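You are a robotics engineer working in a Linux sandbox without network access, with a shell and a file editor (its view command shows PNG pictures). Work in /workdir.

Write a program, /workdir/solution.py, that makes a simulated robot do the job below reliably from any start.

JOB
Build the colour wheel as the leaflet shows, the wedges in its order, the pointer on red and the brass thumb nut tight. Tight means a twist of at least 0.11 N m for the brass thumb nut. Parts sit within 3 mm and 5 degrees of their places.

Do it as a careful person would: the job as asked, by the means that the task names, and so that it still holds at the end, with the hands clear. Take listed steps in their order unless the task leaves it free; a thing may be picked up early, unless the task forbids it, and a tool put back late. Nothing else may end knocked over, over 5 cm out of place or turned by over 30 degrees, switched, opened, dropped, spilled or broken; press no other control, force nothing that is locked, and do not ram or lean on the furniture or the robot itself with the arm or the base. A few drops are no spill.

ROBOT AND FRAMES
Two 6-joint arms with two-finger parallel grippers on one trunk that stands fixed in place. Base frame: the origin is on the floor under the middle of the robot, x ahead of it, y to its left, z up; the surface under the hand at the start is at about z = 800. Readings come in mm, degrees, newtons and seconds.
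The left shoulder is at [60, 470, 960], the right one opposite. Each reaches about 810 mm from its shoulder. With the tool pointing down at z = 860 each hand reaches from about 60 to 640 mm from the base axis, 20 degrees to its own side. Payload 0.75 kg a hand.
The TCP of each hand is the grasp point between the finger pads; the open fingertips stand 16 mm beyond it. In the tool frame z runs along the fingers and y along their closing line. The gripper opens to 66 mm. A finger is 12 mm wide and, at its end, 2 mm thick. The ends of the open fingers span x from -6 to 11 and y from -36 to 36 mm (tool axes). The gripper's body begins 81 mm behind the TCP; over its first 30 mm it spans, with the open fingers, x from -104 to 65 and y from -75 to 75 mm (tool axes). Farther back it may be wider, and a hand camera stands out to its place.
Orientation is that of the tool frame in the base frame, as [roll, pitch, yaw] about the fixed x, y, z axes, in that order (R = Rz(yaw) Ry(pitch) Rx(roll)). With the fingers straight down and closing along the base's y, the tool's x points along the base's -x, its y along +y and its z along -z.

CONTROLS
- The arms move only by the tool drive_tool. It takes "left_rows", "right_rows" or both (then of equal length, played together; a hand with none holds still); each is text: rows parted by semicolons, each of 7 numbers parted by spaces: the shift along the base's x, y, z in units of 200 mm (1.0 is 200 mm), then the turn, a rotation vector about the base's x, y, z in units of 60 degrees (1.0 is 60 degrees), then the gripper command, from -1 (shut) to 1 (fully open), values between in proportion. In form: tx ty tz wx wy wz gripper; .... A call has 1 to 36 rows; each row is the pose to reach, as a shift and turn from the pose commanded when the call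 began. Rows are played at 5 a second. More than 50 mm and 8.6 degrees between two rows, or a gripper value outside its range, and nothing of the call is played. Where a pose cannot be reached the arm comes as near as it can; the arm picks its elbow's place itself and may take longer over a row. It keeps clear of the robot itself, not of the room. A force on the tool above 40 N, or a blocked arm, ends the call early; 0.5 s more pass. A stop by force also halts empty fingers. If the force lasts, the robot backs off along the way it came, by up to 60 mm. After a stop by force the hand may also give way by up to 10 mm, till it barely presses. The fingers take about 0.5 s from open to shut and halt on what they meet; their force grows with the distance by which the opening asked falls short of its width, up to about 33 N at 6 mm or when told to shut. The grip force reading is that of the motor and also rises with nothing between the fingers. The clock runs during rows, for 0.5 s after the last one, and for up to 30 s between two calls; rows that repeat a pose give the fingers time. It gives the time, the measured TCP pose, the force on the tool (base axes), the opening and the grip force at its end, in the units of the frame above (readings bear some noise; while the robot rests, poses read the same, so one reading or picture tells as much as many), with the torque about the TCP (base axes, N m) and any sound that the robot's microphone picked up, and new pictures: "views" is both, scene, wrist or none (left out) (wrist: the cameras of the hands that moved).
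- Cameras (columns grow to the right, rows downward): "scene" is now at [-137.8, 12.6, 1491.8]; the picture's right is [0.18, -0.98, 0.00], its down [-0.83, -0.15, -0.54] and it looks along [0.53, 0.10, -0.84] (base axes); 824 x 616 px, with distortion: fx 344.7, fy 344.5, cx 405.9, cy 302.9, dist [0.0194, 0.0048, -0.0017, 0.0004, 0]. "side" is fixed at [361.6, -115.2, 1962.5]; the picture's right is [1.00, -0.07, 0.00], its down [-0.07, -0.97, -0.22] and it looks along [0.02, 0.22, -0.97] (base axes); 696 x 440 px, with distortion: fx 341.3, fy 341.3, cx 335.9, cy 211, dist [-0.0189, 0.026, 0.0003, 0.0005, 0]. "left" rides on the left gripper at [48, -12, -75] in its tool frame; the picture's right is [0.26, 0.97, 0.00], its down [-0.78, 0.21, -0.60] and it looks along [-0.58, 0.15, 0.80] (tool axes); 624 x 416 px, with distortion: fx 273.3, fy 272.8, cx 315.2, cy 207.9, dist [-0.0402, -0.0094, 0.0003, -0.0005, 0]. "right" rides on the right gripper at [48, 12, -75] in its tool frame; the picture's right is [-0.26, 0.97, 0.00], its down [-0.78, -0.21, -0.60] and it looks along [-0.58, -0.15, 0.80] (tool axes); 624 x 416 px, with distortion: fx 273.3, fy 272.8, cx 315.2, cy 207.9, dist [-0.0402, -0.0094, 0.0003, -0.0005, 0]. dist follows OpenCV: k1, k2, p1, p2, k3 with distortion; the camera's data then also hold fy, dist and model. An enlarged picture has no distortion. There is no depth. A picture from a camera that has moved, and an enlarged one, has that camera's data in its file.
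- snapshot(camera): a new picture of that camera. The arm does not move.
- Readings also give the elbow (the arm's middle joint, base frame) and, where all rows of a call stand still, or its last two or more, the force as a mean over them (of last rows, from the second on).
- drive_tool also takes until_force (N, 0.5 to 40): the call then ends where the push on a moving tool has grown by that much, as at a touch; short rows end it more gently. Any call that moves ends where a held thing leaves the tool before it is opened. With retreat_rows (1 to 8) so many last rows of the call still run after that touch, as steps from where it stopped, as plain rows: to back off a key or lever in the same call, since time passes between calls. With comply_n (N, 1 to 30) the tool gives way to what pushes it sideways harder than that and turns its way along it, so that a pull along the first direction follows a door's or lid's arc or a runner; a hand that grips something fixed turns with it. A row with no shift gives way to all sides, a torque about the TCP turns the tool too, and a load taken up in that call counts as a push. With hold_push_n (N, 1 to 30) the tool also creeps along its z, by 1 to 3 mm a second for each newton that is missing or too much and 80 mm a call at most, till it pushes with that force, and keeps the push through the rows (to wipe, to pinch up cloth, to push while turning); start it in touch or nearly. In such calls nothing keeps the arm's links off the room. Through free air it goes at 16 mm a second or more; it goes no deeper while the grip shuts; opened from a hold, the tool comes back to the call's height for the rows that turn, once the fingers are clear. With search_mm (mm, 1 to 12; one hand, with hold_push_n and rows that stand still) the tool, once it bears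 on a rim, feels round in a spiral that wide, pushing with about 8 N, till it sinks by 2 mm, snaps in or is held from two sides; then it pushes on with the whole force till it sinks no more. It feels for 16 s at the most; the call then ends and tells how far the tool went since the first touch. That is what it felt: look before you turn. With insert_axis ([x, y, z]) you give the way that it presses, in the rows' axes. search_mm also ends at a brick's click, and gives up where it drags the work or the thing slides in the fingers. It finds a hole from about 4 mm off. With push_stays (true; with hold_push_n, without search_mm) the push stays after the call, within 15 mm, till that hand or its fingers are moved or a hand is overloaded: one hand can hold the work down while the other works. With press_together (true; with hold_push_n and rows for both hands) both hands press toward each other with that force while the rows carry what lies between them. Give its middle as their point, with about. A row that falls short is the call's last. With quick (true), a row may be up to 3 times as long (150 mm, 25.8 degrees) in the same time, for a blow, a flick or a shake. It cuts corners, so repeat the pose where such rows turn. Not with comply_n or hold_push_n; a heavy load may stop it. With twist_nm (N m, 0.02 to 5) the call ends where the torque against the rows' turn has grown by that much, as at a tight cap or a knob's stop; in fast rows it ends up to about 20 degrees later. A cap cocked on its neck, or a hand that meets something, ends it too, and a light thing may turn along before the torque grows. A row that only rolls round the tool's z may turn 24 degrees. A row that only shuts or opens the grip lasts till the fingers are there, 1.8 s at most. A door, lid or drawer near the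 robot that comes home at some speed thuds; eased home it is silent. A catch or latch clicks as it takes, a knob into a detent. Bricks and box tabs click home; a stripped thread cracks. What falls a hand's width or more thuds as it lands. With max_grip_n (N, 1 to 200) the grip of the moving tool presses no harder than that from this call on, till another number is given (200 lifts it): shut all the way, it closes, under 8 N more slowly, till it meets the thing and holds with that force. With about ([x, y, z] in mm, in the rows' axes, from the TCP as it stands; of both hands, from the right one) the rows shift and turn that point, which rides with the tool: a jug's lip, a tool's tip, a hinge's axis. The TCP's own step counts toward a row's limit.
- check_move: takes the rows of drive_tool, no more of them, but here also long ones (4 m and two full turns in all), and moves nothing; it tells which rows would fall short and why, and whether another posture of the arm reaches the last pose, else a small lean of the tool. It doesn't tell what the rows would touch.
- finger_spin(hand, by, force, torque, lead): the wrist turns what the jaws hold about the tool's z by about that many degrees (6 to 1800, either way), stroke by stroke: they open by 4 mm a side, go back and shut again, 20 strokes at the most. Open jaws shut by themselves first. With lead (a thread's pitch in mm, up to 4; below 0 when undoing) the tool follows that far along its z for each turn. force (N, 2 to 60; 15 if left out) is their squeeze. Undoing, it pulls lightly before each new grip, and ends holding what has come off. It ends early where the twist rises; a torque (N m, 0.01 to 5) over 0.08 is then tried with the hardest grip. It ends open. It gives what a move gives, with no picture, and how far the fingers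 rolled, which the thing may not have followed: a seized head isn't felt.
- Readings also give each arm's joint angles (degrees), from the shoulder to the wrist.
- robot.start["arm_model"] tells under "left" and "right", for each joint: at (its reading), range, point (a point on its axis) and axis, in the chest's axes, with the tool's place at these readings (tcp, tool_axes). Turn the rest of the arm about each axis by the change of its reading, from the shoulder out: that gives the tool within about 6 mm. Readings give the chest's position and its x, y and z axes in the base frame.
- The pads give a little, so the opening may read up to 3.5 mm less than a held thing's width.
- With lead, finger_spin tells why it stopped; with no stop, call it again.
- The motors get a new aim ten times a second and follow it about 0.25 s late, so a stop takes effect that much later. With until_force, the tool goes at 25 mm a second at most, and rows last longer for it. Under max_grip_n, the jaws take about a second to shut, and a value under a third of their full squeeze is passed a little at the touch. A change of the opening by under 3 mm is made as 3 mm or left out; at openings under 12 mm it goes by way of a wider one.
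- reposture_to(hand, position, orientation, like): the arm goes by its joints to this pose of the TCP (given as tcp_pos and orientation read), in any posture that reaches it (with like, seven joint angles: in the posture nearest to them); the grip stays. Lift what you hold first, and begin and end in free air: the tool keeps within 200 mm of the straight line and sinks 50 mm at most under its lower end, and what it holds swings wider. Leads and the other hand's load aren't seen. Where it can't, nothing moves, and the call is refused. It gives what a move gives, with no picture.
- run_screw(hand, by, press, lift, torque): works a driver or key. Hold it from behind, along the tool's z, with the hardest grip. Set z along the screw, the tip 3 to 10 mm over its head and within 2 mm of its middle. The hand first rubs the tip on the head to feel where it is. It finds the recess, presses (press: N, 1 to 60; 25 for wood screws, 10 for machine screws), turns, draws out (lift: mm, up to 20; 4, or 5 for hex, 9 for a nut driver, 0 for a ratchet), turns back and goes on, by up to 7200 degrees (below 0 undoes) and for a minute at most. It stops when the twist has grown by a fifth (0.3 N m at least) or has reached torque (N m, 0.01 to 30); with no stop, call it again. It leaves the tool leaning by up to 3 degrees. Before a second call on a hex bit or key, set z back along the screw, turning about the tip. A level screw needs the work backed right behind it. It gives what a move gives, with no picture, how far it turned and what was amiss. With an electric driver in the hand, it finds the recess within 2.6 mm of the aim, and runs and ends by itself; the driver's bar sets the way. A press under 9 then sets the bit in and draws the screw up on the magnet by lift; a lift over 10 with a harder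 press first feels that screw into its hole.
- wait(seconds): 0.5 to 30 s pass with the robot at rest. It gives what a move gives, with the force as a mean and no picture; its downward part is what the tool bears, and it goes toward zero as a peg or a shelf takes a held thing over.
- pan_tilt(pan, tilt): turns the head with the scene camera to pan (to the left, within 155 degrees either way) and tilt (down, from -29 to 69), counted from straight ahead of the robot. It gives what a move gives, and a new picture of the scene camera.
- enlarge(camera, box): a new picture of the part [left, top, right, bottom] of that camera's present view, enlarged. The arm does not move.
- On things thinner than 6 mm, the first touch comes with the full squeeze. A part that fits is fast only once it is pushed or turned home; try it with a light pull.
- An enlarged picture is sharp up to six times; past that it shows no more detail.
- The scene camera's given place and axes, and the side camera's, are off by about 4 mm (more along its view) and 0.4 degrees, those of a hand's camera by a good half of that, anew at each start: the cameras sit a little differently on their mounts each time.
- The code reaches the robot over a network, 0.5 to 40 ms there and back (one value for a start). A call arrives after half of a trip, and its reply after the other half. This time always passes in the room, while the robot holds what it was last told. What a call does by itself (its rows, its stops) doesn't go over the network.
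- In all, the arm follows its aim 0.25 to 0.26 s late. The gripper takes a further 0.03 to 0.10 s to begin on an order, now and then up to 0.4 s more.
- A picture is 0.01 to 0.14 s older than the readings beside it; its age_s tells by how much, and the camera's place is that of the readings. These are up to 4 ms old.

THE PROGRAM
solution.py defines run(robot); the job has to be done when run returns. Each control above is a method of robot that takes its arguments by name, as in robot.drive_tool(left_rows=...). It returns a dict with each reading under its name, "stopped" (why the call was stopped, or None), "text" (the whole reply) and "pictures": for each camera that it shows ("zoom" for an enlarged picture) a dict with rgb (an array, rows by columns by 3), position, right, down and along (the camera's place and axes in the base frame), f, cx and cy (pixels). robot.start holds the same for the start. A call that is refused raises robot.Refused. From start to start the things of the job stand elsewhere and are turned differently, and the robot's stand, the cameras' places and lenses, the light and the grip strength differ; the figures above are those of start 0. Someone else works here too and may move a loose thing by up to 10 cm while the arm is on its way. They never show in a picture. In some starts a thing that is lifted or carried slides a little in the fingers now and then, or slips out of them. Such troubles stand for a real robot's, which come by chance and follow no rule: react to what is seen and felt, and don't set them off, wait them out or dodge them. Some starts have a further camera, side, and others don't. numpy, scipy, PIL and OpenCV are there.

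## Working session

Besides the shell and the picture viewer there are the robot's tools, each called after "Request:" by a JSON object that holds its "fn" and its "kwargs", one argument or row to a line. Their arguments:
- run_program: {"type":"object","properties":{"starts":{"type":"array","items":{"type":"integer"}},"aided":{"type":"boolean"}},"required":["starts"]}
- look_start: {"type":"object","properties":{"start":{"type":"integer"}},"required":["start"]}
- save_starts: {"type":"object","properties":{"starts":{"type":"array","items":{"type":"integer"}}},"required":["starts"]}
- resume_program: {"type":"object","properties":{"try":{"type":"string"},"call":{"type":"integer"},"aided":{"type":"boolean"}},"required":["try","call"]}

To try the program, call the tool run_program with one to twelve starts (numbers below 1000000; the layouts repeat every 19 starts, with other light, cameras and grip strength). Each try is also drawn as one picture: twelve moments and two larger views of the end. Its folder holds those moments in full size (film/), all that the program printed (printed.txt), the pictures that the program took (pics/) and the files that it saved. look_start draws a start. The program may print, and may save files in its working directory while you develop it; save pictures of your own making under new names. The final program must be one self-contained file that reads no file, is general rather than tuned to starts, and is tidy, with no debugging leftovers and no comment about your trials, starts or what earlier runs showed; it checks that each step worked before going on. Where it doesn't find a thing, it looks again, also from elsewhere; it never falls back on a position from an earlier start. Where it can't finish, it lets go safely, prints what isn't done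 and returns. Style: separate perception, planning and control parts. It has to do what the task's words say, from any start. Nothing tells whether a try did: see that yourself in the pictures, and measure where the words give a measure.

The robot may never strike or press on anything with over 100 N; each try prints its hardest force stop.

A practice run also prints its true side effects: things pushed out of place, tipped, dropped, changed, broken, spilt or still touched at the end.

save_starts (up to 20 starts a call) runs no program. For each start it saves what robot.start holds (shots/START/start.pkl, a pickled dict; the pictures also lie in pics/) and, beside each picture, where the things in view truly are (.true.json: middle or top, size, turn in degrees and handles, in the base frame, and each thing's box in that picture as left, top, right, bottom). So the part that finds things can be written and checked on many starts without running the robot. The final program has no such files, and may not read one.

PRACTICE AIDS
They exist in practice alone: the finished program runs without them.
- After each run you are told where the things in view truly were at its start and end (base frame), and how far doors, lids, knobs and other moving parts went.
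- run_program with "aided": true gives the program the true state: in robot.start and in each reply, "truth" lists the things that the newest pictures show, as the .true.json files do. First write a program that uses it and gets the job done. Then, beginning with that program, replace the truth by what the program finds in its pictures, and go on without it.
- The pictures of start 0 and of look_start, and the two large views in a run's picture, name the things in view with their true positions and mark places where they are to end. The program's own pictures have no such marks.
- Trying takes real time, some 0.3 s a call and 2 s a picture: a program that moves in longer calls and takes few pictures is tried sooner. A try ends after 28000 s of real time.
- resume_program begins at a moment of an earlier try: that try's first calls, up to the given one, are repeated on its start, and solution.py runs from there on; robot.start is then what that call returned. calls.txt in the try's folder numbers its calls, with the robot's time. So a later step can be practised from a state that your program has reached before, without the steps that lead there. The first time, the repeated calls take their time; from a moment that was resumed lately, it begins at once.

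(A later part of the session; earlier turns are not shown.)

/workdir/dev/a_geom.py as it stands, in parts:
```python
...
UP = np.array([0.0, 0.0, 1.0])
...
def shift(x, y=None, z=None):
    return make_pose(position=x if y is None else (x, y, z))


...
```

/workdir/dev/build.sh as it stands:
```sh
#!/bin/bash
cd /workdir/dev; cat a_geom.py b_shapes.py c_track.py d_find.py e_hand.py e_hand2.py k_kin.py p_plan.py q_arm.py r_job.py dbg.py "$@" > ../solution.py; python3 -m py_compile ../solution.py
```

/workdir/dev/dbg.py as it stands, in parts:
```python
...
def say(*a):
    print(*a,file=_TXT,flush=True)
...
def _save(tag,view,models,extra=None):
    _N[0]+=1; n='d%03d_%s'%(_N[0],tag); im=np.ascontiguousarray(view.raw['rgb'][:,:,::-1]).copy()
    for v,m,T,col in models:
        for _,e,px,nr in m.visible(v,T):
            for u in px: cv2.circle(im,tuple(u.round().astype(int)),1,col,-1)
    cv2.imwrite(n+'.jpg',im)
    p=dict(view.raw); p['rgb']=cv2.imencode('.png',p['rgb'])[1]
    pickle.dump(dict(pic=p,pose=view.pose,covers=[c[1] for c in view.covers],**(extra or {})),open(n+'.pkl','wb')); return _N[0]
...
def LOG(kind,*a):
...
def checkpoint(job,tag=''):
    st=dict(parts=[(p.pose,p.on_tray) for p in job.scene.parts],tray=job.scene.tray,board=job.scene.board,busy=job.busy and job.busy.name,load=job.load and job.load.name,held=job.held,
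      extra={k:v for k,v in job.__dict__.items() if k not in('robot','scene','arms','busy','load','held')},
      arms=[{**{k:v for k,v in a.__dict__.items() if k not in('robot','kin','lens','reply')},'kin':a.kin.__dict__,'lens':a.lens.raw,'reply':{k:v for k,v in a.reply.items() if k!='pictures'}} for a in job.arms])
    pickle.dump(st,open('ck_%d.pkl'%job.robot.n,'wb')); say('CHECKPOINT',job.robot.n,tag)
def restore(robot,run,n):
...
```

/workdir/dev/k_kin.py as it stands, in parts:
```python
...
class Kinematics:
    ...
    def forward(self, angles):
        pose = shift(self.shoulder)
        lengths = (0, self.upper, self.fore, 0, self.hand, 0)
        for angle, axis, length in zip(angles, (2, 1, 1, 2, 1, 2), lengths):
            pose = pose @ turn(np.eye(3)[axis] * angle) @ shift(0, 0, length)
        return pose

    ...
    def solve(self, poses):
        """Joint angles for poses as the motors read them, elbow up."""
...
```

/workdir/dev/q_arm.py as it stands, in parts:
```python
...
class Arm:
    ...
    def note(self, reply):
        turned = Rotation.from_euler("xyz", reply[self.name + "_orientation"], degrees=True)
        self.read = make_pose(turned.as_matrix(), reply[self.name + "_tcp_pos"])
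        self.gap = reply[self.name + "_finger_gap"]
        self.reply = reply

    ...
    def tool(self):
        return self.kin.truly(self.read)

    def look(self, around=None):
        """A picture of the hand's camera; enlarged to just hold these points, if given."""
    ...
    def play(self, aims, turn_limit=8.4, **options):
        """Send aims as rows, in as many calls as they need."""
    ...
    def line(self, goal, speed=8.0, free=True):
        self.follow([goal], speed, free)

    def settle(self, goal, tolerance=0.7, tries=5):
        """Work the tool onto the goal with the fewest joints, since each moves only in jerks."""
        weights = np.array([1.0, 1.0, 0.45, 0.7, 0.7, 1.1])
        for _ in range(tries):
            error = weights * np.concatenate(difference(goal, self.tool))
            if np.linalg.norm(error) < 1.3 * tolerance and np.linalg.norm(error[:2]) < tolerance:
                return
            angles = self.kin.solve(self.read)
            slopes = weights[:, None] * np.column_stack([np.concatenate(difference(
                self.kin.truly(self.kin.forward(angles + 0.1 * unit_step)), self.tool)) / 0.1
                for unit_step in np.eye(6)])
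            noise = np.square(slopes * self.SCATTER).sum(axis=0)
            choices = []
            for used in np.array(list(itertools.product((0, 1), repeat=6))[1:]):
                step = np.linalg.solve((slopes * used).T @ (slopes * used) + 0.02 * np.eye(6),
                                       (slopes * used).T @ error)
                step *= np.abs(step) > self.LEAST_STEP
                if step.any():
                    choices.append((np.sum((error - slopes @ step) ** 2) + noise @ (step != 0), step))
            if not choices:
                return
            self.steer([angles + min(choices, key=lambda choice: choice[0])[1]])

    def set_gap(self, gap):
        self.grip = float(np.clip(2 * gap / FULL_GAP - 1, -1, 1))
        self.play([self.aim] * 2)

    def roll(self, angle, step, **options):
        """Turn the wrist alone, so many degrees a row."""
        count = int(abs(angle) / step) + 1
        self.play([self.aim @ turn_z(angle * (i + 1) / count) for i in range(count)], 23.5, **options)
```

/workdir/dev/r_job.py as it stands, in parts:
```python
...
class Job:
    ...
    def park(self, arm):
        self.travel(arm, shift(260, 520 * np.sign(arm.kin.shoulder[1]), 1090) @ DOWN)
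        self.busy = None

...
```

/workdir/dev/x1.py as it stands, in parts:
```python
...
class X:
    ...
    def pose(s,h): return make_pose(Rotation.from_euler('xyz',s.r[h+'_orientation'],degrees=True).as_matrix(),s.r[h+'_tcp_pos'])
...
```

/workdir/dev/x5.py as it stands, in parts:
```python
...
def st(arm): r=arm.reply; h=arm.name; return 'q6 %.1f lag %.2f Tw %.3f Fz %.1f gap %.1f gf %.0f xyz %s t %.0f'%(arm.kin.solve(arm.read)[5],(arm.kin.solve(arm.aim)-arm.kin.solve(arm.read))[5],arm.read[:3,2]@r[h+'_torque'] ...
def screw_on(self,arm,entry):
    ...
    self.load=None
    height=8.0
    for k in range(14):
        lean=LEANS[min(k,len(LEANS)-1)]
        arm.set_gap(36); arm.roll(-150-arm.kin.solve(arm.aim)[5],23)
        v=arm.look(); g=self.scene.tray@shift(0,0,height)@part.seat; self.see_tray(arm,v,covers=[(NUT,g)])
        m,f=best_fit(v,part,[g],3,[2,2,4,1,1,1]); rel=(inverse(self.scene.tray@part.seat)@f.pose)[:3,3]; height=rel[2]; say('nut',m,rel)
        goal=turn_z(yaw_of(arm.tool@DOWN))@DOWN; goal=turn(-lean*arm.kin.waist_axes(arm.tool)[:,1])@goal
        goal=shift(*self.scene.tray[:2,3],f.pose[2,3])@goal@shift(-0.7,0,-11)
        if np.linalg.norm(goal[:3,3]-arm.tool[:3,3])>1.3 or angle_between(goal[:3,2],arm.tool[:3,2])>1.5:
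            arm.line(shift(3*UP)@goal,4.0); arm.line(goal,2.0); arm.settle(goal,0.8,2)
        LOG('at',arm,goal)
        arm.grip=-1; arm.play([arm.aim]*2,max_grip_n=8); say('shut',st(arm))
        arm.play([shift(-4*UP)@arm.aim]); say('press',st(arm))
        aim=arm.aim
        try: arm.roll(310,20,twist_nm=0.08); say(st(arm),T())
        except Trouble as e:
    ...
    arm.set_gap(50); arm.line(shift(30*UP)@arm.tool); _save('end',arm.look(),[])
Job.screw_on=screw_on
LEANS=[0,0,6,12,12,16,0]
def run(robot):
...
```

```bash
cd /workdir/runs; cat 012_start6/log.txt | cut -c1-260
```

```text
1 tray l 0.83 242 [-0.  -0.1  0.2] [ 0.2 -0.2  0. ] t 146.1
2 held 0.66/0.66 35 [-3.9  0.8  8.9] [-0.6  0.2  0.8] [0.1 0.9 0. ] gap 26.2
   at [-0.1  0.1  0.9] [ 0.1 -0.   0.2] F [-4.7, 7.8, 0.0]
3 tray l 0.82 228 [-0.3 -0.1 -0.3] [-0.   0.1 -0. ] t 148.0
4 held 0.60/0.60 31 [-4.2  0.8  9.3] [-0.3  0.   0.4] [ 0.  -0.5 -0. ] gap 26.2
   at [0.3 0.3 0.2] [-0.4 -0.1 -0.1] F [6.7, -9.2, -2.8]
q6 -154.6 lag -0.17 Tw 0.052 Fz 8.2 gap 26.2 gf 27 xyz [371.1   8.6 890.7] t 156 colou [366.0, 20.0, 843.0] y-90 t0 white [381.0, 20.0, 857.0] y-91 t0 brass [366.0, 20.0, 879.0] y-179 t0
q6 43.0 lag 0.48 Tw -0.039 Fz -5.6 gap 26.2 gf 27 xyz [368.5  17.3 889.7] t 165 colou [364.0, 22.0, 843.0] y-89 t0 white [380.0, 22.0, 857.0] y-90 t0 brass [364.0, 22.0, 878.0] y-19 t0
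5 tray l 0.76 220 [-2.3  1.8  0.1] [0.2 0.4 2.3] t 168.3
nut 0.7307397049740827 [-0.1  0.9  7.8]
   at [-0.6  0.6 -2.3] [0.  0.3 0.1] F [-3.8, 5.6, 1.9]
shut q6 -148.1 lag -0.28 Tw 0.038 Fz 5.5 gap 27.3 gf 8 xyz [370.4  14.9 889.2] t 175
press q6 -148.1 lag -0.23 Tw 0.025 Fz 7.2 gap 27.3 gf 7 xyz [370.4  14.6 888.7] t 176
q6 161.0 lag 0.71 Tw -0.031 Fz 8.0 gap 26.9 gf 6 xyz [369.3  13.2 885.9] t 181 colou [364.0, 22.0, 843.0] y-89 t0 white [379.0, 22.0, 857.0] y-90 t0 brass [364.0, 22.0, 877.0] y38 t0
6 tray l 0.79 222 [ 0.1 -0.2 -0.3] [ 0.  -0.2 -0.3] t 186.1
nut 0.7475011887217288 [-0.1  0.9  6.8]
   at [-0.2 -0.1 -2.5] [ 0.2 -0.2  0. ] F [3.5, -2.7, 3.7]
shut q6 -149.8 lag -0.11 Tw 0.028 Fz 1.4 gap 27.3 gf 7 xyz [369.7  15.3 884.9] t 193
press q6 -149.8 lag -0.11 Tw 0.041 Fz 6.9 gap 27.3 gf 7 xyz [369.7  15.3 884.9] t 194
q6 159.3 lag 0.85 Tw 0.011 Fz 5.8 gap 26.9 gf 5 xyz [367.3  15.8 882.1] t 200 colou [362.0, 24.0, 843.0] y-92 t0 white [378.0, 23.0, 857.0] y-93 t0 brass [362.0, 24.0, 876.0] y100 t0
7 tray l 0.77 224 [-1.6  2.3 -0.2] [-0.3 -0.3 -2.6] t 205.9
nut 0.782199240168452 [0.3 0.3 5.6]
   at [ 0.1 -0.   0.1] [-0.2 -0.4 -0.1] F [3.7, -6.3, -4.8]
shut q6 -149.4 lag -0.04 Tw 0.029 Fz 1.1 gap 27.6 gf 7 xyz [370.   13.3 891.8] t 214
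press q6 -149.3 lag -0.09 Tw -0.024 Fz 1.3 gap 27.6 gf 7 xyz [370.1  13.3 891.7] t 215
q6 160.0 lag 0.60 Tw -0.063 Fz -0.4 gap 26.9 gf 6 xyz [369.7  12.4 892.4] t 221 colou [362.0, 23.0, 843.0] y-94 t0 white [377.0, 22.0, 857.0] y-95 t0 brass [362.0, 23.0, 875.0] y160 t0
8 tray l 0.81 242 [-0.7 -0.5  0.9] [-0.1  0.3 -2.5] t 226.1
nut 0.8293913621050514 [-0.   0.4  3.9]
   at [-1.   1.3 -2. ] [ 0.3  0.4 -0.1] F [-2.9, 3.5, 2.6]
shut q6 -148.2 lag -0.14 Tw -0.011 Fz 1.0 gap 27.6 gf 7 xyz [368.9  15.2 885.4] t 234
press q6 -148.2 lag -0.12 Tw 0.057 Fz 5.5 gap 27.6 gf 8 xyz [369.   15.1 885.4] t 235
   STOP 132 drive_tool stopped in row 15 (left hand): the torque grew by the amount asked; the commanded pose is now the measured one
q6 109.0 lag -0.15 Tw 0.095 Fz 0.2 gap 27.3 gf 6 xyz [368.   13.7 882.9] t 240 colou [361.0, 24.0, 843.0] y-95 t0 white [371.0, 12.0, 857.0] y-137 t0 brass [361.0, 24.0, 874.0] y-90 t0
clock: 240.2
left_tcp_pos: [357.8, 22.1, 883.2]
left_orientation: [166.7, -3.2, 16.0]
left_ft_force: [0.3, 0.0, 0.2]
left_torque: [0.13, -0.06, -0.07]
left_finger_gap: 27.3
left_grip_force: 6.4
left_joint angles: [56.0, 32.1, 0.0, 78.5, 1.3, 55.8, -109.0]
left_elbow: [177.1, 296.0, 1183.3]
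right_tcp_pos: [273.1, -511.0, 1091.0]
right_orientation: [-178.0, 0.2, -176.2]
right_ft_force: [-0.4, -0.5, 0.3]
right_torque: [0.01, 0.0, 0.01]
right_finger_gap: 66.1
right_grip_force: 0.1
right_joint angles: [-9.1, -27.0, 0.0, 110.1, -2.0, 96.3, -13.2]
right_elbow: [-22.1, -457.1, 1254.0]
left joints allow a turn about the tool's z of: [60.0, -280.0]
chest position: [-0.1, 0.1, 960.0]
chest axes: [[1.0, 0.0, 0.0], [0.0, 1.0, 0.0], [0.0, 0.0, 1.0]]
head pan, tilt: [0.0, 50.1]
stopped in row 15 (left hand): the torque grew by the amount asked; the commanded pose is now the measured one
CHECKPOINT 133 seated
q6 109.0 lag -0.15 Tw 0.095 Fz 0.2 gap 27.3 gf 6 xyz [368.   13.7 882.9] t 240
q6 108.9 lag 0.02 Tw 0.068 Fz 0.4 gap 27.3 gf 6 xyz [368.   13.7 883. ] t 241
q6 110.1 lag 0.82 Tw -0.042 Fz -4.1 gap 26.9 gf 27 xyz [367.8  13.9 883. ] t 243 colou [361.0, 24.0, 843.0] y-95 t0 white [371.0, 12.0, 857.0] y-137 t0 brass [361.0, 24.0, 874.0] y-91 t0
q6 112.2 lag 0.68 Tw 0.009 Fz 0.3 gap 26.9 gf 27 xyz [367.8  13.7 882.9] t 244 colou [361.0, 24.0, 843.0] y-95 t0 white [371.0, 12.0, 857.0] y-137 t0 brass [361.0, 24.0, 874.0] y-93 t0
q6 114.3 lag 0.55 Tw -0.122 Fz 0.4 gap 26.6 gf 26 xyz [367.7  13.4 882.9] t 245 colou [360.0, 24.0, 843.0] y-95 t0 white [371.0, 12.0, 857.0] y-137 t0 brass [360.0, 24.0, 874.0] y-95 t0
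q6 115.9 lag 0.98 Tw -0.106 Fz 3.1 gap 26.6 gf 26 xyz [367.7  13.4 882.8] t 245 colou [360.0, 24.0, 843.0] y-95 t0 white [371.0, 12.0, 857.0] y-137 t0 brass [360.0, 24.0, 874.0] y-97 t0
q6 117.8 lag 1.11 Tw -0.076 Fz 1.1 gap 26.6 gf 27 xyz [367.7  13.4 882.8] t 246 colou [360.0, 24.0, 843.0] y-95 t0 white [371.0, 12.0, 857.0] y-137 t0 brass [360.0, 24.0, 874.0] y-99 t0
q6 119.7 lag 1.17 Tw -0.122 Fz 0.0 gap 26.6 gf 26 xyz [367.7  13.4 882.8] t 247 colou [360.0, 24.0, 843.0] y-95 t0 white [371.0, 12.0, 857.0] y-138 t0 brass [360.0, 24.0, 874.0] y-101 t0
q6 122.2 lag 0.67 Tw -0.120 Fz 0.7 gap 26.6 gf 26 xyz [367.7  13.5 882.7] t 248 colou [360.0, 24.0, 843.0] y-95 t0 white [371.0, 12.0, 857.0] y-138 t0 brass [360.0, 24.0, 874.0] y-103 t0
q6 123.8 lag 1.10 Tw -0.117 Fz 0.6 gap 26.6 gf 26 xyz [367.7  13.5 882.7] t 248 colou [360.0, 24.0, 843.0] y-95 t0 white [372.0, 12.0, 857.0] y-138 t0 brass [360.0, 24.0, 874.0] y-105 t0
q6 127.9 lag 0.98 Tw -0.079 Fz -2.2 gap 26.6 gf 26 xyz [368.1  13.8 882.6] t 249 colou [361.0, 24.0, 843.0] y-96 t0 white [372.0, 12.0, 857.0] y-138 t0 brass [361.0, 24.0, 874.0] y-109 t0
q6 131.9 lag 0.98 Tw -0.065 Fz -1.4 gap 26.6 gf 26 xyz [368.1  13.8 882.6] t 250 colou [361.0, 24.0, 843.0] y-96 t0 white [370.0, 11.0, 857.0] y-144 t0 brass [361.0, 24.0, 874.0] y-113 t0
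q6 136.3 lag 0.60 Tw -0.065 Fz -0.9 gap 26.6 gf 26 xyz [368.3  13.8 882.5] t 251 colou [361.0, 24.0, 843.0] y-96 t0 white [370.0, 11.0, 857.0] y-144 t0 brass [361.0, 24.0, 874.0] y-117 t0
q6 139.8 lag 1.14 Tw -0.155 Fz -2.8 gap 26.6 gf 25 xyz [368.3  13.9 882.4] t 252 colou [361.0, 24.0, 843.0] y-96 t0 white [370.0, 11.0, 857.0] y-144 t0 brass [361.0, 24.0, 874.0] y-121 t0
q6 143.8 lag 1.12 Tw -0.051 Fz 6.3 gap 26.2 gf 25 xyz [368.2  13.7 881.8] t 252 colou [361.0, 24.0, 843.0] y-96 t0 white [370.0, 11.0, 857.0] y-144 t0 brass [361.0, 24.0, 874.0] y-125 t0
q6 147.8 lag 1.10 Tw -0.109 Fz -2.3 gap 26.2 gf 25 xyz [368.1  14.1 881.8] t 253 colou [361.0, 24.0, 843.0] y-96 t0 white [370.0, 11.0, 857.0] y-144 t0 brass [361.0, 24.0, 874.0] y-129 t0
```

```bash
cd /workdir/dev; python3 - <<'E'
s=open('q_arm.py').read()
s=s.replace('''    def settle(self, goal, tolerance=0.7, tries=5):
        """Work the tool onto the goal with the fewest joints, since each moves only in jerks."""
        weights = np.array([1.0, 1.0, 0.45, 0.7, 0.7, 1.1])''','''    def settle(self, goal, tolerance=0.7, tries=5, weights=(1.0, 1.0, 0.45, 0.7, 0.7, 1.1)):
        """Work the tool onto the goal with the fewest joints, since each moves only in jerks."""
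        weights = np.array(weights)''')
s=s.replace('''    def set_gap(''','''    def bear(self, push):
        """Without moving, aim the shoulder so many mm beyond where the tool would start to sink."""
        angles = self.kin.solve(self.read)
        lag = self.lag(angles)
        aim = angles + lag.mean(axis=0)
        reach = np.linalg.norm((self.read[:3, 3] - self.kin.shoulder)[:2])
        aim[1] = angles[1] + lag[1, 1] + np.degrees(push / reach)
        self.play([self.kin.forward(aim)])

    def set_gap(''')
open('q_arm.py','w').write(s)
s=open('x5.py').read()
a=s.index("        goal=shift(*self.scene.tray"); b=s.index("Job.screw_on")
s=s[:a]+'''        goal=shift(*self.scene.tray[:2,3],f.pose[2,3])@goal@shift(-0.7,0,-12.5)
        arm.settle(goal,1.0,4,(1,1,1,.4,.4,0.05))
        LOG('at',arm,goal)
        arm.grip=-1; arm.play([arm.aim]*2,max_grip_n=16); say('shut',st(arm))
        if height<1.6: break
        arm.bear(1.0); say('press',st(arm))
        try: arm.roll(310,20,twist_nm=0.15); say(st(arm),T())
        except Trouble as e:
            say(st(arm),T()); say(arm.reply['stopped']); break
        arm.bear(-6); height-=1
    checkpoint(self,'near')
    arm.bear(1.0)
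    for k in range(28):
        arm.roll(10,10); say(st(arm),T())
        if (arm.kin.solve(arm.aim)-arm.kin.solve(arm.read))[5]>3: break
    arm.set_gap(50); arm.line(shift(30*UP)@arm.tool); _save('end',arm.look(),[])
'''+s[b:]
s=s.replace("LEANS=[0,0,6,12,12,16,0]","LEANS=[0,12,12,12,0]")
open('x5.py','w').write(s)
E
./build.sh x5.py
```

```text
(no output)
```

Request:
{"fn": "resume_program", "kwargs": {
  "try": "011_start6",
  "call": 72,
  "aided": true
}}

```text
start 6: the program ran to its end; ended at 296 s after 138 calls; force stops 0; side effects: none; picture: runs/013_start6/film.png
truly, at the start (base frame, mm): colour wheel base middle [366.0, 20.0, 843.0], turned -90.0 degrees; red wedge middle [334.0, -206.0, 820.0], turned -90.0 degrees; orange wedge middle [283.0, 168.0, 820.0], turned -100.0 degrees; yellow wedge middle [354.0, 302.0, 820.0], turned -8.0 degrees; green wedge middle [289.0, -130.0, 820.0], turned 166.0 degrees; teal wedge middle [418.0, 175.0, 820.0], turned 0.0 degrees; blue wedge middle [302.0, -307.0, 820.0], turned -5.0 degrees; purple wedge middle [274.0, 308.0, 820.0], turned -18.0 degrees; pink wedge middle [416.0, -128.0, 820.0], turned 170.0 degrees; grey hub middle [439.0, 411.0, 823.0], turned -25.0 degrees; white pointer middle [446.0, -237.0, 814.0], turned 28.0 degrees; brass thumb nut middle [327.0, 405.0, 817.0], turned 81.0 degrees; colour wheel work board middle [366.0, 20.0, 804.0], turned -90.0 degrees
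truly, at the end (base frame, mm): colour wheel base middle [347.0, 21.0, 843.0], turned -101.0 degrees; red wedge middle [334.0, -206.0, 820.0], turned -90.0 degrees; orange wedge middle [283.0, 168.0, 820.0], turned -100.0 degrees; yellow wedge middle [354.0, 302.0, 820.0], turned -8.0 degrees; green wedge middle [289.0, -130.0, 820.0], turned 166.0 degrees; teal wedge middle [418.0, 175.0, 820.0], turned 0.0 degrees; blue wedge middle [302.0, -307.0, 820.0], turned -5.0 degrees; purple wedge middle [274.0, 308.0, 820.0], turned -18.0 degrees; pink wedge middle [416.0, -128.0, 820.0], turned 170.0 degrees; grey hub middle [347.0, 21.0, 838.0], turned 54.0 degrees; white pointer middle [363.0, 18.0, 857.0], turned -102.0 degrees; brass thumb nut middle [347.0, 21.0, 871.0], turned 170.0 degrees
failed
```

```bash
cd /workdir/runs; cat 013_start6/log.txt | cut -c1-220
```

```text
1 tray l 0.83 242 [-0.2 -0.2  0.1] [ 0.2 -0.2  0. ] t 146.1
2 held 0.67/0.67 35 [-3.9  0.8  9. ] [-0.6  0.2  0.9] [-0.2  1.   0. ] gap 26.2
   at [-0.1  0.3 -0.4] [ 0.1 -0.1  0.1] F [-11.4, 17.3, -3.0]
3 tray l 0.81 233 [-0.1 -0.2 -0.3] [-0.   0.1 -0. ] t 148.1
4 held 0.62/0.62 33 [-4.2  0.8  9.3] [-0.3  0.   0.4] [ 0.2 -0.8 -0. ] gap 26.2
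   at [-0.2  0.5  0.5] [-0.1  0.1  0. ] F [8.5, -11.9, -1.8]
q6 -154.7 lag 0.09 Tw 0.017 Fz 11.0 gap 26.2 gf 27 xyz [370.9   9.  890.6] t 157 colou [366.0, 20.0, 843.0] y-90 t0 white [381.0, 20.0, 857.0] y-91 t0 brass [366.0, 20.0, 879.0] y-179 t0
q6 42.8 lag 0.57 Tw -0.062 Fz 1.4 gap 26.2 gf 27 xyz [370.4  17.3 889.6] t 166 colou [366.0, 21.0, 843.0] y-90 t0 white [382.0, 21.0, 857.0] y-91 t0 brass [366.0, 22.0, 878.0] y-19 t0
5 tray l 0.75 212 [-1.7  1.4  0.1] [0.3 0.2 0.9] t 169.6
nut 0.7503210281568371 [-0.1  1.1  7.3]
   at [-0.3 -0.5 -0.6] [-0.6 -0.4  0.4] F [-1.2, 0.8, 3.6]
shut q6 -148.9 lag -0.03 Tw -0.012 Fz 1.9 gap 26.6 gf 15 xyz [369.8  13.  892.1] t 174
press q6 -148.8 lag -0.13 Tw -0.012 Fz 6.6 gap 26.6 gf 15 xyz [369.9  13.  892. ] t 175
q6 160.3 lag 0.80 Tw -0.064 Fz 8.9 gap 26.6 gf 14 xyz [369.9  12.7 890.4] t 179 colou [365.0, 21.0, 843.0] y-91 t0 white [380.0, 21.0, 857.0] y-92 t0 brass [365.0, 21.0, 877.0] y37 t0
6 tray l 0.77 226 [ 0.3 -0.5 -0.2] [-0.1 -0.  -0.8] t 184.2
nut 0.7696793011935309 [-0.2  1.   6.3]
   at [ 0.4 -0.6  0.1] [1.1 0.7 0.6] F [10.3, -15.3, -0.3]
shut q6 -150.2 lag 0.18 Tw -0.004 Fz 0.1 gap 27.6 gf 16 xyz [368.6  15.5 890.9] t 189
press q6 -150.3 lag 0.10 Tw -0.062 Fz 4.8 gap 27.6 gf 15 xyz [368.5  15.6 890.8] t 190
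q6 159.2 lag 0.56 Tw -0.019 Fz 0.3 gap 26.6 gf 15 xyz [368.3  15.6 885.5] t 194 colou [363.0, 23.0, 843.0] y-91 t0 white [378.0, 23.0, 857.0] y-92 t0 brass [363.0, 23.0, 876.0] y101 t0
7 tray l 0.81 235 [-1.5  2.1  0.6] [-0.   0.1  0.8] t 199.0
nut 0.818286837668444 [-0.3  1.   4.9]
   at [ 0.2  0.3 -0.4] [1.9 1.3 0.4] F [1.1, 0.6, -7.4]
shut q6 -149.5 lag 0.34 Tw 0.041 Fz -0.6 gap 27.6 gf 16 xyz [368.6  15.1 890.3] t 202
press q6 -149.6 lag 0.08 Tw 0.008 Fz 6.8 gap 27.6 gf 15 xyz [368.8  15.  889.8] t 202
q6 160.0 lag 0.49 Tw -0.003 Fz 2.7 gap 26.6 gf 15 xyz [366.1  14.3 885.4] t 207 colou [360.0, 23.0, 843.0] y-93 t0 white [376.0, 22.0, 857.0] y-94 t0 brass [360.0, 23.0, 875.0] y159 t0
8 tray l 0.82 232 [-2.9  0.2  0.1] [-0.   0.1 -2.1] t 211.9
nut 0.7912306049860106 [-0.3  1.1  4. ]
   at [-0.9  1.3  0.9] [2.6 1.5 2. ] F [4.8, -6.4, -3.3]
shut q6 -151.4 lag 0.46 Tw -0.065 Fz 0.2 gap 27.6 gf 15 xyz [367.7  16.5 890.6] t 218
press q6 -151.4 lag 0.13 Tw -0.015 Fz 1.1 gap 27.6 gf 15 xyz [367.7  16.6 890.5] t 219
q6 158.4 lag 0.32 Tw -0.032 Fz 4.4 gap 26.9 gf 15 xyz [363.5  15.2 887.3] t 223 colou [356.0, 24.0, 843.0] y-96 t0 white [372.0, 22.0, 857.0] y-97 t0 brass [356.0, 24.0, 874.0] y-140 t0
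9 tray l 0.80 233 [-4.3  0.6  0.1] [ 0.  -0.  -4.1] t 228.8
nut 0.8254180641107901 [-0.4  0.8  3.1]
   at [-0.1 -0.4  0.5] [-2.4 -2.5  0.4] F [-6.5, 10.5, -0.9]
shut q6 -149.7 lag -0.12 Tw -0.050 Fz 6.5 gap 27.3 gf 16 xyz [369.   13.3 889.1] t 235
press q6 -149.7 lag 0.10 Tw -0.010 Fz 7.3 gap 27.3 gf 16 xyz [369.   13.3 889.1] t 235
q6 159.7 lag 0.70 Tw -0.007 Fz 10.3 gap 26.6 gf 14 xyz [369.1  12.5 886.6] t 239 colou [356.0, 24.0, 843.0] y-97 t0 white [371.0, 22.0, 857.0] y-98 t0 brass [356.0, 24.0, 873.0] y-84 t0
10 tray l 0.79 235 [-0.  -0.4 -0.6] [ 0.1 -0.1 -0.7] t 244.4
nut 0.760713182601774 [-0.4  0.9  2.1]
   at [ 0.2 -1.2  3.5] [-1.1 -1.3  0.9] F [0.1, 0.2, -6.0]
shut q6 -150.1 lag 0.12 Tw -0.010 Fz 0.0 gap 27.3 gf 14 xyz [369.8  12.6 892.6] t 250
press q6 -150.2 lag 0.16 Tw 0.037 Fz 10.3 gap 27.3 gf 15 xyz [369.9  12.4 892.1] t 251
q6 159.2 lag 0.77 Tw -0.056 Fz 4.0 gap 27.3 gf 14 xyz [370.2  12.4 890.1] t 255 colou [356.0, 24.0, 843.0] y-97 t0 white [372.0, 22.0, 857.0] y-98 t0 brass [356.0, 24.0, 872.0] y-31 t0
11 tray l 0.80 240 [ 0.1  0.1 -0.5] [-0.2 -0.4 -0.2] t 260.2
nut 0.7471960586433728 [0.1 0.4 1. ]
   at [ 0.3 -0.2 -0.3] [-0.  -0.5  0.2] F [-7.2, 12.1, -0.7]
shut q6 -150.0 lag -0.05 Tw -0.002 Fz -0.4 gap 27.3 gf 16 xyz [369.8  12.7 885.4] t 263
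CHECKPOINT 159 near
q6 -140.4 lag 0.51 Tw -0.041 Fz 8.1 gap 27.3 gf 16 xyz [370.   12.6 885.3] t 265 colou [356.0, 24.0, 843.0] y-97 t0 white [371.0, 22.0, 857.0] y-98 t0 brass [356.0, 24.0, 872.0] y-40 t0
q6 -130.2 lag 0.35 Tw -0.040 Fz 4.2 gap 27.3 gf 15 xyz [370.1  12.6 885.2] t 266 colou [356.0, 24.0, 843.0] y-97 t0 white [371.0, 22.0, 857.0] y-98 t0 brass [356.0, 24.0, 872.0] y-50 t0
q6 -120.2 lag 0.35 Tw 0.011 Fz 4.3 gap 27.3 gf 16 xyz [370.1  12.6 885.2] t 267 colou [356.0, 24.0, 843.0] y-97 t0 white [371.0, 22.0, 857.0] y-98 t0 brass [356.0, 24.0, 872.0] y-60 t0
q6 -110.3 lag 0.41 Tw -0.019 Fz 2.0 gap 27.3 gf 16 xyz [370.2  12.6 885.2] t 268 colou [356.0, 24.0, 843.0] y-97 t0 white [371.0, 22.0, 857.0] y-98 t0 brass [356.0, 24.0, 871.0] y-70 t0
q6 -100.2 lag 0.38 Tw -0.060 Fz 3.1 gap 27.3 gf 16 xyz [370.2  12.5 885.1] t 268 colou [356.0, 24.0, 843.0] y-97 t0 white [371.0, 22.0, 857.0] y-98 t0 brass [356.0, 24.0, 871.0] y-80 t0
q6 -90.2 lag 0.40 Tw -0.030 Fz 3.5 gap 27.3 gf 15 xyz [370.3  12.5 885.1] t 270 colou [356.0, 24.0, 843.0] y-97 t0 white [371.0, 22.0, 857.0] y-98 t0 brass [356.0, 24.0, 871.0] y-90 t0
q6 -80.2 lag 0.31 Tw -0.049 Fz 3.6 gap 27.3 gf 15 xyz [370.3  12.4 885.1] t 270 colou [356.0, 24.0, 843.0] y-97 t0 white [371.0, 22.0, 857.0] y-98 t0 brass [356.0, 24.0, 871.0] y-101 t0
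q6 -70.0 lag 0.17 Tw -0.028 Fz 7.7 gap 27.3 gf 16 xyz [370.4  12.3 885.1] t 271 colou [356.0, 24.0, 843.0] y-97 t0 white [371.0, 22.0, 857.0] y-98 t0 brass [356.0, 24.0, 871.0] y-111 t0
q6 -60.0 lag 0.14 Tw -0.044 Fz 2.1 gap 27.3 gf 16 xyz [370.3  12.3 885.1] t 273 colou [356.0, 24.0, 843.0] y-97 t0 white [371.0, 22.0, 857.0] y-98 t0 brass [356.0, 24.0, 871.0] y-121 t0
q6 -50.1 lag 0.28 Tw -0.021 Fz 7.6 gap 27.3 gf 16 xyz [370.4  12.1 885. ] t 274 colou [356.0, 24.0, 843.0] y-97 t0 white [371.0, 22.0, 857.0] y-98 t0 brass [356.0, 24.0, 871.0] y-131 t0
q6 -40.2 lag 0.37 Tw -0.086 Fz 2.7 gap 27.3 gf 16 xyz [370.3  12.1 885. ] t 274 colou [356.0, 24.0, 843.0] y-97 t0 white [371.0, 22.0, 857.0] y-98 t0 brass [356.0, 24.0, 871.0] y-141 t0
q6 -30.0 lag 0.17 Tw -0.042 Fz 5.2 gap 27.3 gf 15 xyz [370.3  12.  884.9] t 276 colou [356.0, 24.0, 843.0] y-97 t0 white [371.0, 22.0, 857.0] y-98 t0 brass [356.0, 24.0, 871.0] y-151 t0
q6 -20.3 lag 0.48 Tw -0.084 Fz 1.4 gap 27.3 gf 16 xyz [370.2  12.  884.9] t 277 colou [356.0, 24.0, 843.0] y-97 t0 white [371.0, 22.0, 857.0] y-98 t0 brass [356.0, 24.0, 871.0] y-161 t0
q6 -10.5 lag 0.61 Tw -0.141 Fz 1.9 gap 27.3 gf 15 xyz [370.1  12.1 884.8] t 278 colou [356.0, 24.0, 843.0] y-97 t0 white [371.0, 22.0, 857.0] y-98 t0 brass [356.0, 24.0, 871.0] y-170 t0
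q6 -0.6 lag 0.71 Tw -0.169 Fz 1.9 gap 27.3 gf 16 xyz [369.5  12.6 884.7] t 279 colou [356.0, 24.0, 843.0] y-97 t0 white [371.0, 22.0, 857.0] y-98 t0 brass [356.0, 24.0, 871.0] y-174 t0
q6 9.9 lag 0.22 Tw -0.049 Fz 5.7 gap 26.6 gf 14 xyz [369.8  12.1 884.5] t 280 colou [356.0, 24.0, 843.0] y-97 t0 white [371.0, 22.0, 857.0] y-98 t0 brass [356.0, 24.0, 871.0] y-174 t0
q6 19.1 lag 1.02 Tw -0.218 Fz 2.7 gap 26.6 gf 14 xyz [369.9  11.9 884.4] t 281 colou [356.0, 24.0, 843.0] y-97 t0 white [371.0, 22.0, 857.0] y-98 t0 brass [356.0, 24.0, 871.0] y-180 t0
q6 28.7 lag 1.50 Tw -0.289 Fz 3.5 gap 26.6 gf 14 xyz [369.9  12.2 884.3] t 282 colou [356.0, 24.0, 843.0] y-98 t0 white [371.0, 21.0, 857.0] y-99 t0 brass [356.0, 24.0, 871.0] y173 t0
q6 39.1 lag 1.03 Tw -0.231 Fz 1.0 gap 26.9 gf 16 xyz [370.2  14.1 884.2] t 283 colou [356.0, 24.0, 843.0] y-98 t0 white [371.0, 21.0, 857.0] y-100 t0 brass [356.0, 24.0, 871.0] y173 t0
q6 49.4 lag 0.74 Tw -0.169 Fz 4.2 gap 26.2 gf 16 xyz [372.3  15.6 883.8] t 284 colou [357.0, 23.0, 843.0] y-99 t0 white [372.0, 20.0, 857.0] y-100 t0 brass [357.0, 23.0, 871.0] y172 t0
q6 59.4 lag 0.74 Tw -0.156 Fz 4.4 gap 26.6 gf 16 xyz [373.3  15.8 883.8] t 285 colou [357.0, 22.0, 843.0] y-100 t0 white [372.0, 19.0, 857.0] y-101 t0 brass [357.0, 22.0, 871.0] y171 t0
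q6 69.6 lag 0.56 Tw -0.142 Fz 1.9 gap 25.5 gf 14 xyz [374.4  16.1 883.9] t 286 colou [357.0, 22.0, 843.0] y-100 t0 white [372.0, 19.0, 857.0] y-101 t0 brass [357.0, 22.0, 871.0] y171 t0
q6 79.5 lag 0.70 Tw -0.026 Fz 5.3 gap 24.5 gf 13 xyz [376.8  16.8 883.8] t 287 colou [357.0, 22.0, 843.0] y-100 t0 white [372.0, 19.0, 857.0] y-101 t0 brass [357.0, 22.0, 871.0] y171 t0
q6 90.1 lag 0.09 Tw 0.015 Fz 0.1 gap 17.5 gf 15 xyz [378.1  18.  882.6] t 288 colou [351.0, 21.0, 843.0] y-102 t0 white [367.0, 18.0, 857.0] y-103 t0 brass [351.0, 21.0, 871.0] y169 t0
   STOP 209 drive_tool stopped in row 2 (left hand): the held thing left the tool; the commanded pose is now the measured one
Traceback (most recent call last):
  File "solution.py", line 1683, in run
    try: job.screw_on(arm,np.eye(4))
         ~~~~~~~~~~~~^^^^^^^^^^^^^^^
  File "solution.py", line 1676, in screw_on
    arm.roll(10,10); say(st(arm),T())
    ~~~~~~~~^^^^^^^
  File "solution.py", line 1371, in roll
    self.play([self.aim @ turn_z(angle * (i + 1) / count) for i in range(count)], 23.5, **options)
    ~~~~~~~~~^^^^^^^^^^^^^^^^^^^^^^^^^^^^^^^^^^^^^^^^^^^^^^^^^^^^^^^^^^^^^^^^^^^^^^^^^^^^^^^^^^^^^
  File "solution.py", line 1296, in play
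    raise Trouble(f"the {self.name} arm stopped early: {self.reply['stopped'] or short[0]}")
<run_path>.Trouble: the left arm stopped early: stopped in row 2 (left hand): the held thing left the tool; the commanded pose is now the measured one
```

```bash
cd /workdir/dev; sed -n '157,161p' ../runs/013_start6/calls.txt; cat > x6.py <<'E'
def tr(r):
    return ' '.join('%s %s y%.0f t%d'%(t['name'][:5],t['centre'],t['yaw'],t['tilt']) for t in r['truth'] if 'nut' in t['name'] or 'pointer' in t['name'] or 'base' in t['name'])
def st(arm): r=arm.reply; h=arm.name; return 'q6 %.1f lag %.2f Tw %.3f Fz %.1f gap %.1f gf %.0f xyz %s t %.0f'%(arm.kin.solve(arm.read)[5],(arm.kin.solve(arm.aim)-arm.kin.solve(arm.read))[5],arm.read[:3,2]@r[h+'_torque'],r[h+'_ft_force'][2],arm.gap,r[h+'_grip_force'],arm.tool[:3,3],r['clock'])
def run(robot):
    job=restore(robot,'013_start6',159); arm=job.arms[0]; R=job.robot; T=lambda: tr(R.snapshot(camera='left'))
    try:
        arm.bear(-4)
        try: arm.roll(300,20,twist_nm=0.12)
        except Trouble as e: say(e); arm.aim=arm.read
        say(st(arm),T())
        arm.play([arm.aim]*2,max_grip_n=200); arm.bear(-1); say(st(arm),T())
        for k in range(24):
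            arm.roll(3,10); a=st(arm); arm.note(R.wait(seconds=0.5)); say(a[:30],'|',st(arm),T())
    except Exception: say(traceback.format_exc()); print('failed')
    arm.set_gap(40); arm.line(shift(30*UP)@arm.tool); job.park(arm)
E
./build.sh x6.py
```

```text
157 260.2 s snapshot
158 261.4 s drive_tool
159 263.0 s drive_tool
160 263.7 s drive_tool
161 264.6 s drive_tool
```

Request:
{"fn": "resume_program", "kwargs": {
  "try": "013_start6",
  "call": 159,
  "aided": true
}}

```text
start 6: the program ran to its end; ended at 322 s after 81 calls; force stops 0; side effects: none; picture: runs/014_start6/film.png
truly, at the start (base frame, mm): colour wheel base middle [366.0, 20.0, 843.0], turned -90.0 degrees; red wedge middle [334.0, -206.0, 820.0], turned -90.0 degrees; orange wedge middle [283.0, 168.0, 820.0], turned -100.0 degrees; yellow wedge middle [354.0, 302.0, 820.0], turned -8.0 degrees; green wedge middle [289.0, -130.0, 820.0], turned 166.0 degrees; teal wedge middle [418.0, 175.0, 820.0], turned 0.0 degrees; blue wedge middle [302.0, -307.0, 820.0], turned -5.0 degrees; purple wedge middle [274.0, 308.0, 820.0], turned -18.0 degrees; pink wedge middle [416.0, -128.0, 820.0], turned 170.0 degrees; grey hub middle [439.0, 411.0, 823.0], turned -25.0 degrees; white pointer middle [446.0, -237.0, 814.0], turned 28.0 degrees; brass thumb nut middle [327.0, 405.0, 817.0], turned 81.0 degrees; colour wheel work board middle [366.0, 20.0, 804.0], turned -90.0 degrees
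truly, at the end (base frame, mm): colour wheel base middle [356.0, 24.0, 843.0], turned -176.0 degrees; red wedge middle [334.0, -206.0, 820.0], turned -90.0 degrees; orange wedge middle [283.0, 168.0, 820.0], turned -100.0 degrees; yellow wedge middle [354.0, 302.0, 820.0], turned -8.0 degrees; green wedge middle [289.0, -130.0, 820.0], turned 166.0 degrees; teal wedge middle [418.0, 175.0, 820.0], turned 0.0 degrees; blue wedge middle [302.0, -307.0, 820.0], turned -5.0 degrees; purple wedge middle [274.0, 308.0, 820.0], turned -18.0 degrees; pink wedge middle [416.0, -128.0, 820.0], turned 170.0 degrees; grey hub middle [356.0, 24.0, 838.0], turned -21.0 degrees; white pointer middle [357.0, 8.0, 857.0], turned -179.0 degrees; brass thumb nut middle [356.0, 24.0, 871.0], turned 99.0 degrees
```

```bash
cd /workdir/runs; cat 014_start6/log.txt | cut -c1-240
```

```text
   STOP 161 drive_tool stopped in row 11 (left hand): the torque grew by the amount asked; the commanded pose is now the measured one
the left arm stopped early: stopped in row 11 (left hand): the torque grew by the amount asked; the commanded pose is now the measured one
q6 28.9 lag 0.00 Tw 0.197 Fz 5.8 gap 26.6 gf 15 xyz [369.7  13.1 885.1] t 267 colou [355.0, 26.0, 843.0] y-105 t0 white [370.0, 21.0, 857.0] y-106 t0 brass [355.0, 26.0, 871.0] y170 t0
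q6 27.6 lag 0.94 Tw 0.059 Fz -4.9 gap 26.2 gf 26 xyz [369.5  13.2 885.2] t 268 colou [355.0, 26.0, 843.0] y-104 t0 white [370.0, 22.0, 857.0] y-106 t0 brass [355.0, 26.0, 871.0] y171 t0
q6 29.5 lag 1.97 Tw -0.050 Fz  | q6 29.6 lag 1.87 Tw -0.019 Fz -2.7 gap 26.2 gf 26 xyz [370.   13.1 885.2] t 270 colou [356.0, 26.0, 843.0] y-107 t0 white [371.0, 21.0, 857.0] y-108 t0 brass [356.0, 26.0, 871.0] y168 t0
q6 32.8 lag 1.70 Tw -0.052 Fz  | q6 32.8 lag 1.75 Tw -0.043 Fz -4.3 gap 26.2 gf 27 xyz [369.8  12.6 885.4] t 272 colou [356.0, 25.0, 843.0] y-110 t0 white [370.0, 20.0, 857.0] y-111 t0 brass [356.0, 25.0, 871.0] y165 t0
q6 35.9 lag 1.63 Tw -0.027 Fz  | q6 36.1 lag 1.46 Tw -0.012 Fz -4.0 gap 26.2 gf 25 xyz [369.3  12.2 885.4] t 274 colou [355.0, 25.0, 843.0] y-113 t0 white [369.0, 19.0, 857.0] y-114 t0 brass [355.0, 25.0, 872.0] y162 t0
q6 39.0 lag 1.54 Tw -0.002 Fz  | q6 39.0 lag 1.54 Tw 0.019 Fz -3.0 gap 26.2 gf 26 xyz [369.5  12.  885.3] t 276 colou [355.0, 25.0, 843.0] y-116 t0 white [369.0, 18.0, 857.0] y-117 t0 brass [355.0, 25.0, 871.0] y159 t0
q6 41.8 lag 1.67 Tw -0.113 Fz  | q6 41.9 lag 1.67 Tw -0.100 Fz -1.8 gap 26.2 gf 26 xyz [369.8  11.9 885.5] t 278 colou [356.0, 24.0, 843.0] y-118 t0 white [369.0, 17.0, 857.0] y-120 t0 brass [356.0, 24.0, 871.0] y157 t0
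q6 44.9 lag 1.63 Tw -0.083 Fz  | q6 45.1 lag 1.43 Tw -0.053 Fz -3.7 gap 26.2 gf 26 xyz [369.6  11.8 885.5] t 279 colou [356.0, 24.0, 843.0] y-121 t0 white [369.0, 16.0, 857.0] y-123 t0 brass [356.0, 24.0, 871.0] y154 t0
q6 48.0 lag 1.47 Tw -0.018 Fz  | q6 48.2 lag 1.32 Tw -0.027 Fz -3.3 gap 26.2 gf 26 xyz [369.8  12.  885.5] t 281 colou [356.0, 24.0, 843.0] y-125 t0 white [368.0, 15.0, 857.0] y-126 t0 brass [356.0, 24.0, 871.0] y150 t0
q6 51.2 lag 1.36 Tw -0.103 Fz  | q6 51.3 lag 1.25 Tw -0.022 Fz -4.3 gap 26.2 gf 26 xyz [371.2  13.3 885.4] t 283 colou [357.0, 26.0, 843.0] y-127 t0 white [369.0, 16.0, 857.0] y-128 t0 brass [357.0, 25.0, 871.0] y148 t0
q6 54.0 lag 1.48 Tw -0.066 Fz  | q6 54.6 lag 0.94 Tw -0.066 Fz -2.8 gap 26.2 gf 26 xyz [371.2  12.9 885.8] t 285 colou [357.0, 25.0, 843.0] y-131 t0 white [369.0, 15.0, 857.0] y-132 t0 brass [357.0, 25.0, 871.0] y144 t0
q6 57.4 lag 1.12 Tw -0.090 Fz  | q6 57.5 lag 0.99 Tw -0.016 Fz -5.4 gap 26.2 gf 25 xyz [370.4  13.4 885.6] t 287 colou [357.0, 26.0, 843.0] y-134 t0 white [368.0, 15.0, 857.0] y-135 t0 brass [357.0, 26.0, 872.0] y141 t0
q6 60.5 lag 1.05 Tw -0.034 Fz  | q6 60.5 lag 1.06 Tw -0.044 Fz -2.8 gap 26.2 gf 26 xyz [370.5  13.1 885.5] t 288 colou [357.0, 26.0, 843.0] y-137 t0 white [367.0, 14.0, 857.0] y-138 t0 brass [357.0, 25.0, 871.0] y138 t0
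q6 63.6 lag 0.93 Tw -0.013 Fz  | q6 63.6 lag 0.93 Tw -0.044 Fz -5.5 gap 26.2 gf 26 xyz [369.9  12.8 885.5] t 290 colou [356.0, 25.0, 843.0] y-140 t0 white [366.0, 13.0, 857.0] y-141 t0 brass [356.0, 25.0, 872.0] y135 t0
q6 66.7 lag 0.85 Tw -0.007 Fz  | q6 67.1 lag 0.46 Tw -0.027 Fz -4.2 gap 26.2 gf 26 xyz [370.1  13.5 885.7] t 292 colou [356.0, 26.0, 844.0] y-143 t0 white [365.0, 13.0, 858.0] y-144 t0 brass [356.0, 26.0, 872.0] y132 t0
q6 69.4 lag 1.10 Tw -0.026 Fz  | q6 69.5 lag 1.00 Tw -0.004 Fz -3.9 gap 26.2 gf 26 xyz [370.1  13.4 885.8] t 294 colou [356.0, 25.0, 844.0] y-145 t0 white [365.0, 13.0, 858.0] y-147 t0 brass [356.0, 25.0, 872.0] y130 t0
q6 72.8 lag 0.74 Tw -0.021 Fz  | q6 72.8 lag 0.73 Tw -0.013 Fz -6.8 gap 26.2 gf 26 xyz [369.1  12.8 886.1] t 296 colou [355.0, 25.0, 844.0] y-149 t0 white [363.0, 12.0, 858.0] y-150 t0 brass [356.0, 25.0, 872.0] y126 t0
q6 75.5 lag 1.00 Tw -0.046 Fz  | q6 75.6 lag 0.90 Tw -0.067 Fz -6.5 gap 26.2 gf 26 xyz [370.1  12.9 888.7] t 297 colou [357.0, 25.0, 847.0] y-152 t0 white [364.0, 11.0, 861.0] y-153 t0 brass [357.0, 25.0, 875.0] y123 t0
q6 78.7 lag 0.85 Tw -0.056 Fz  | q6 78.7 lag 0.85 Tw -0.005 Fz -6.6 gap 26.2 gf 26 xyz [370.   12.2 890.6] t 299 colou [356.0, 24.0, 848.0] y-155 t0 white [363.0, 10.0, 863.0] y-156 t0 brass [356.0, 24.0, 877.0] y120 t0
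q6 81.8 lag 0.76 Tw 0.006 Fz - | q6 81.9 lag 0.66 Tw -0.004 Fz -4.2 gap 26.2 gf 25 xyz [370.2  12.  890.7] t 301 colou [357.0, 24.0, 849.0] y-158 t0 white [362.0, 9.0, 863.0] y-159 t0 brass [357.0, 24.0, 877.0] y117 t0
q6 85.0 lag 0.52 Tw 0.016 Fz - | q6 85.1 lag 0.40 Tw -0.024 Fz -4.2 gap 26.2 gf 26 xyz [370.3  12.  890.7] t 303 colou [357.0, 24.0, 848.0] y-161 t0 white [361.0, 9.0, 863.0] y-162 t0 brass [357.0, 24.0, 877.0] y114 t0
q6 87.8 lag 0.71 Tw -0.032 Fz  | q6 87.9 lag 0.61 Tw -0.034 Fz -1.5 gap 26.2 gf 26 xyz [370.2  12.1 890.3] t 304 colou [357.0, 24.0, 848.0] y-164 t0 white [361.0, 9.0, 862.0] y-165 t0 brass [357.0, 24.0, 876.0] y111 t0
q6 90.6 lag 0.92 Tw -0.018 Fz  | q6 90.9 lag 0.62 Tw 0.019 Fz -2.6 gap 26.2 gf 26 xyz [370.1  12.2 890. ] t 306 colou [357.0, 24.0, 848.0] y-167 t0 white [360.0, 9.0, 862.0] y-168 t0 brass [357.0, 24.0, 876.0] y108 t0
q6 93.8 lag 0.74 Tw -0.012 Fz  | q6 93.9 lag 0.64 Tw -0.023 Fz -1.9 gap 26.2 gf 26 xyz [370.   12.1 889.6] t 308 colou [357.0, 24.0, 847.0] y-170 t0 white [359.0, 9.0, 862.0] y-171 t0 brass [357.0, 24.0, 876.0] y105 t0
q6 96.8 lag 0.70 Tw 0.039 Fz - | q6 96.9 lag 0.60 Tw -0.044 Fz -5.1 gap 26.2 gf 26 xyz [369.9  12.3 889.6] t 310 colou [356.0, 24.0, 847.0] y-173 t0 white [358.0, 9.0, 862.0] y-174 t0 brass [356.0, 24.0, 876.0] y102 t0
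q6 99.9 lag 0.59 Tw 0.008 Fz - | q6 99.9 lag 0.60 Tw -0.012 Fz -4.6 gap 26.2 gf 26 xyz [369.9  12.6 889.7] t 312 colou [356.0, 24.0, 848.0] y-176 t0 white [357.0, 9.0, 862.0] y-177 t0 brass [356.0, 24.0, 876.0] y99 t0
```

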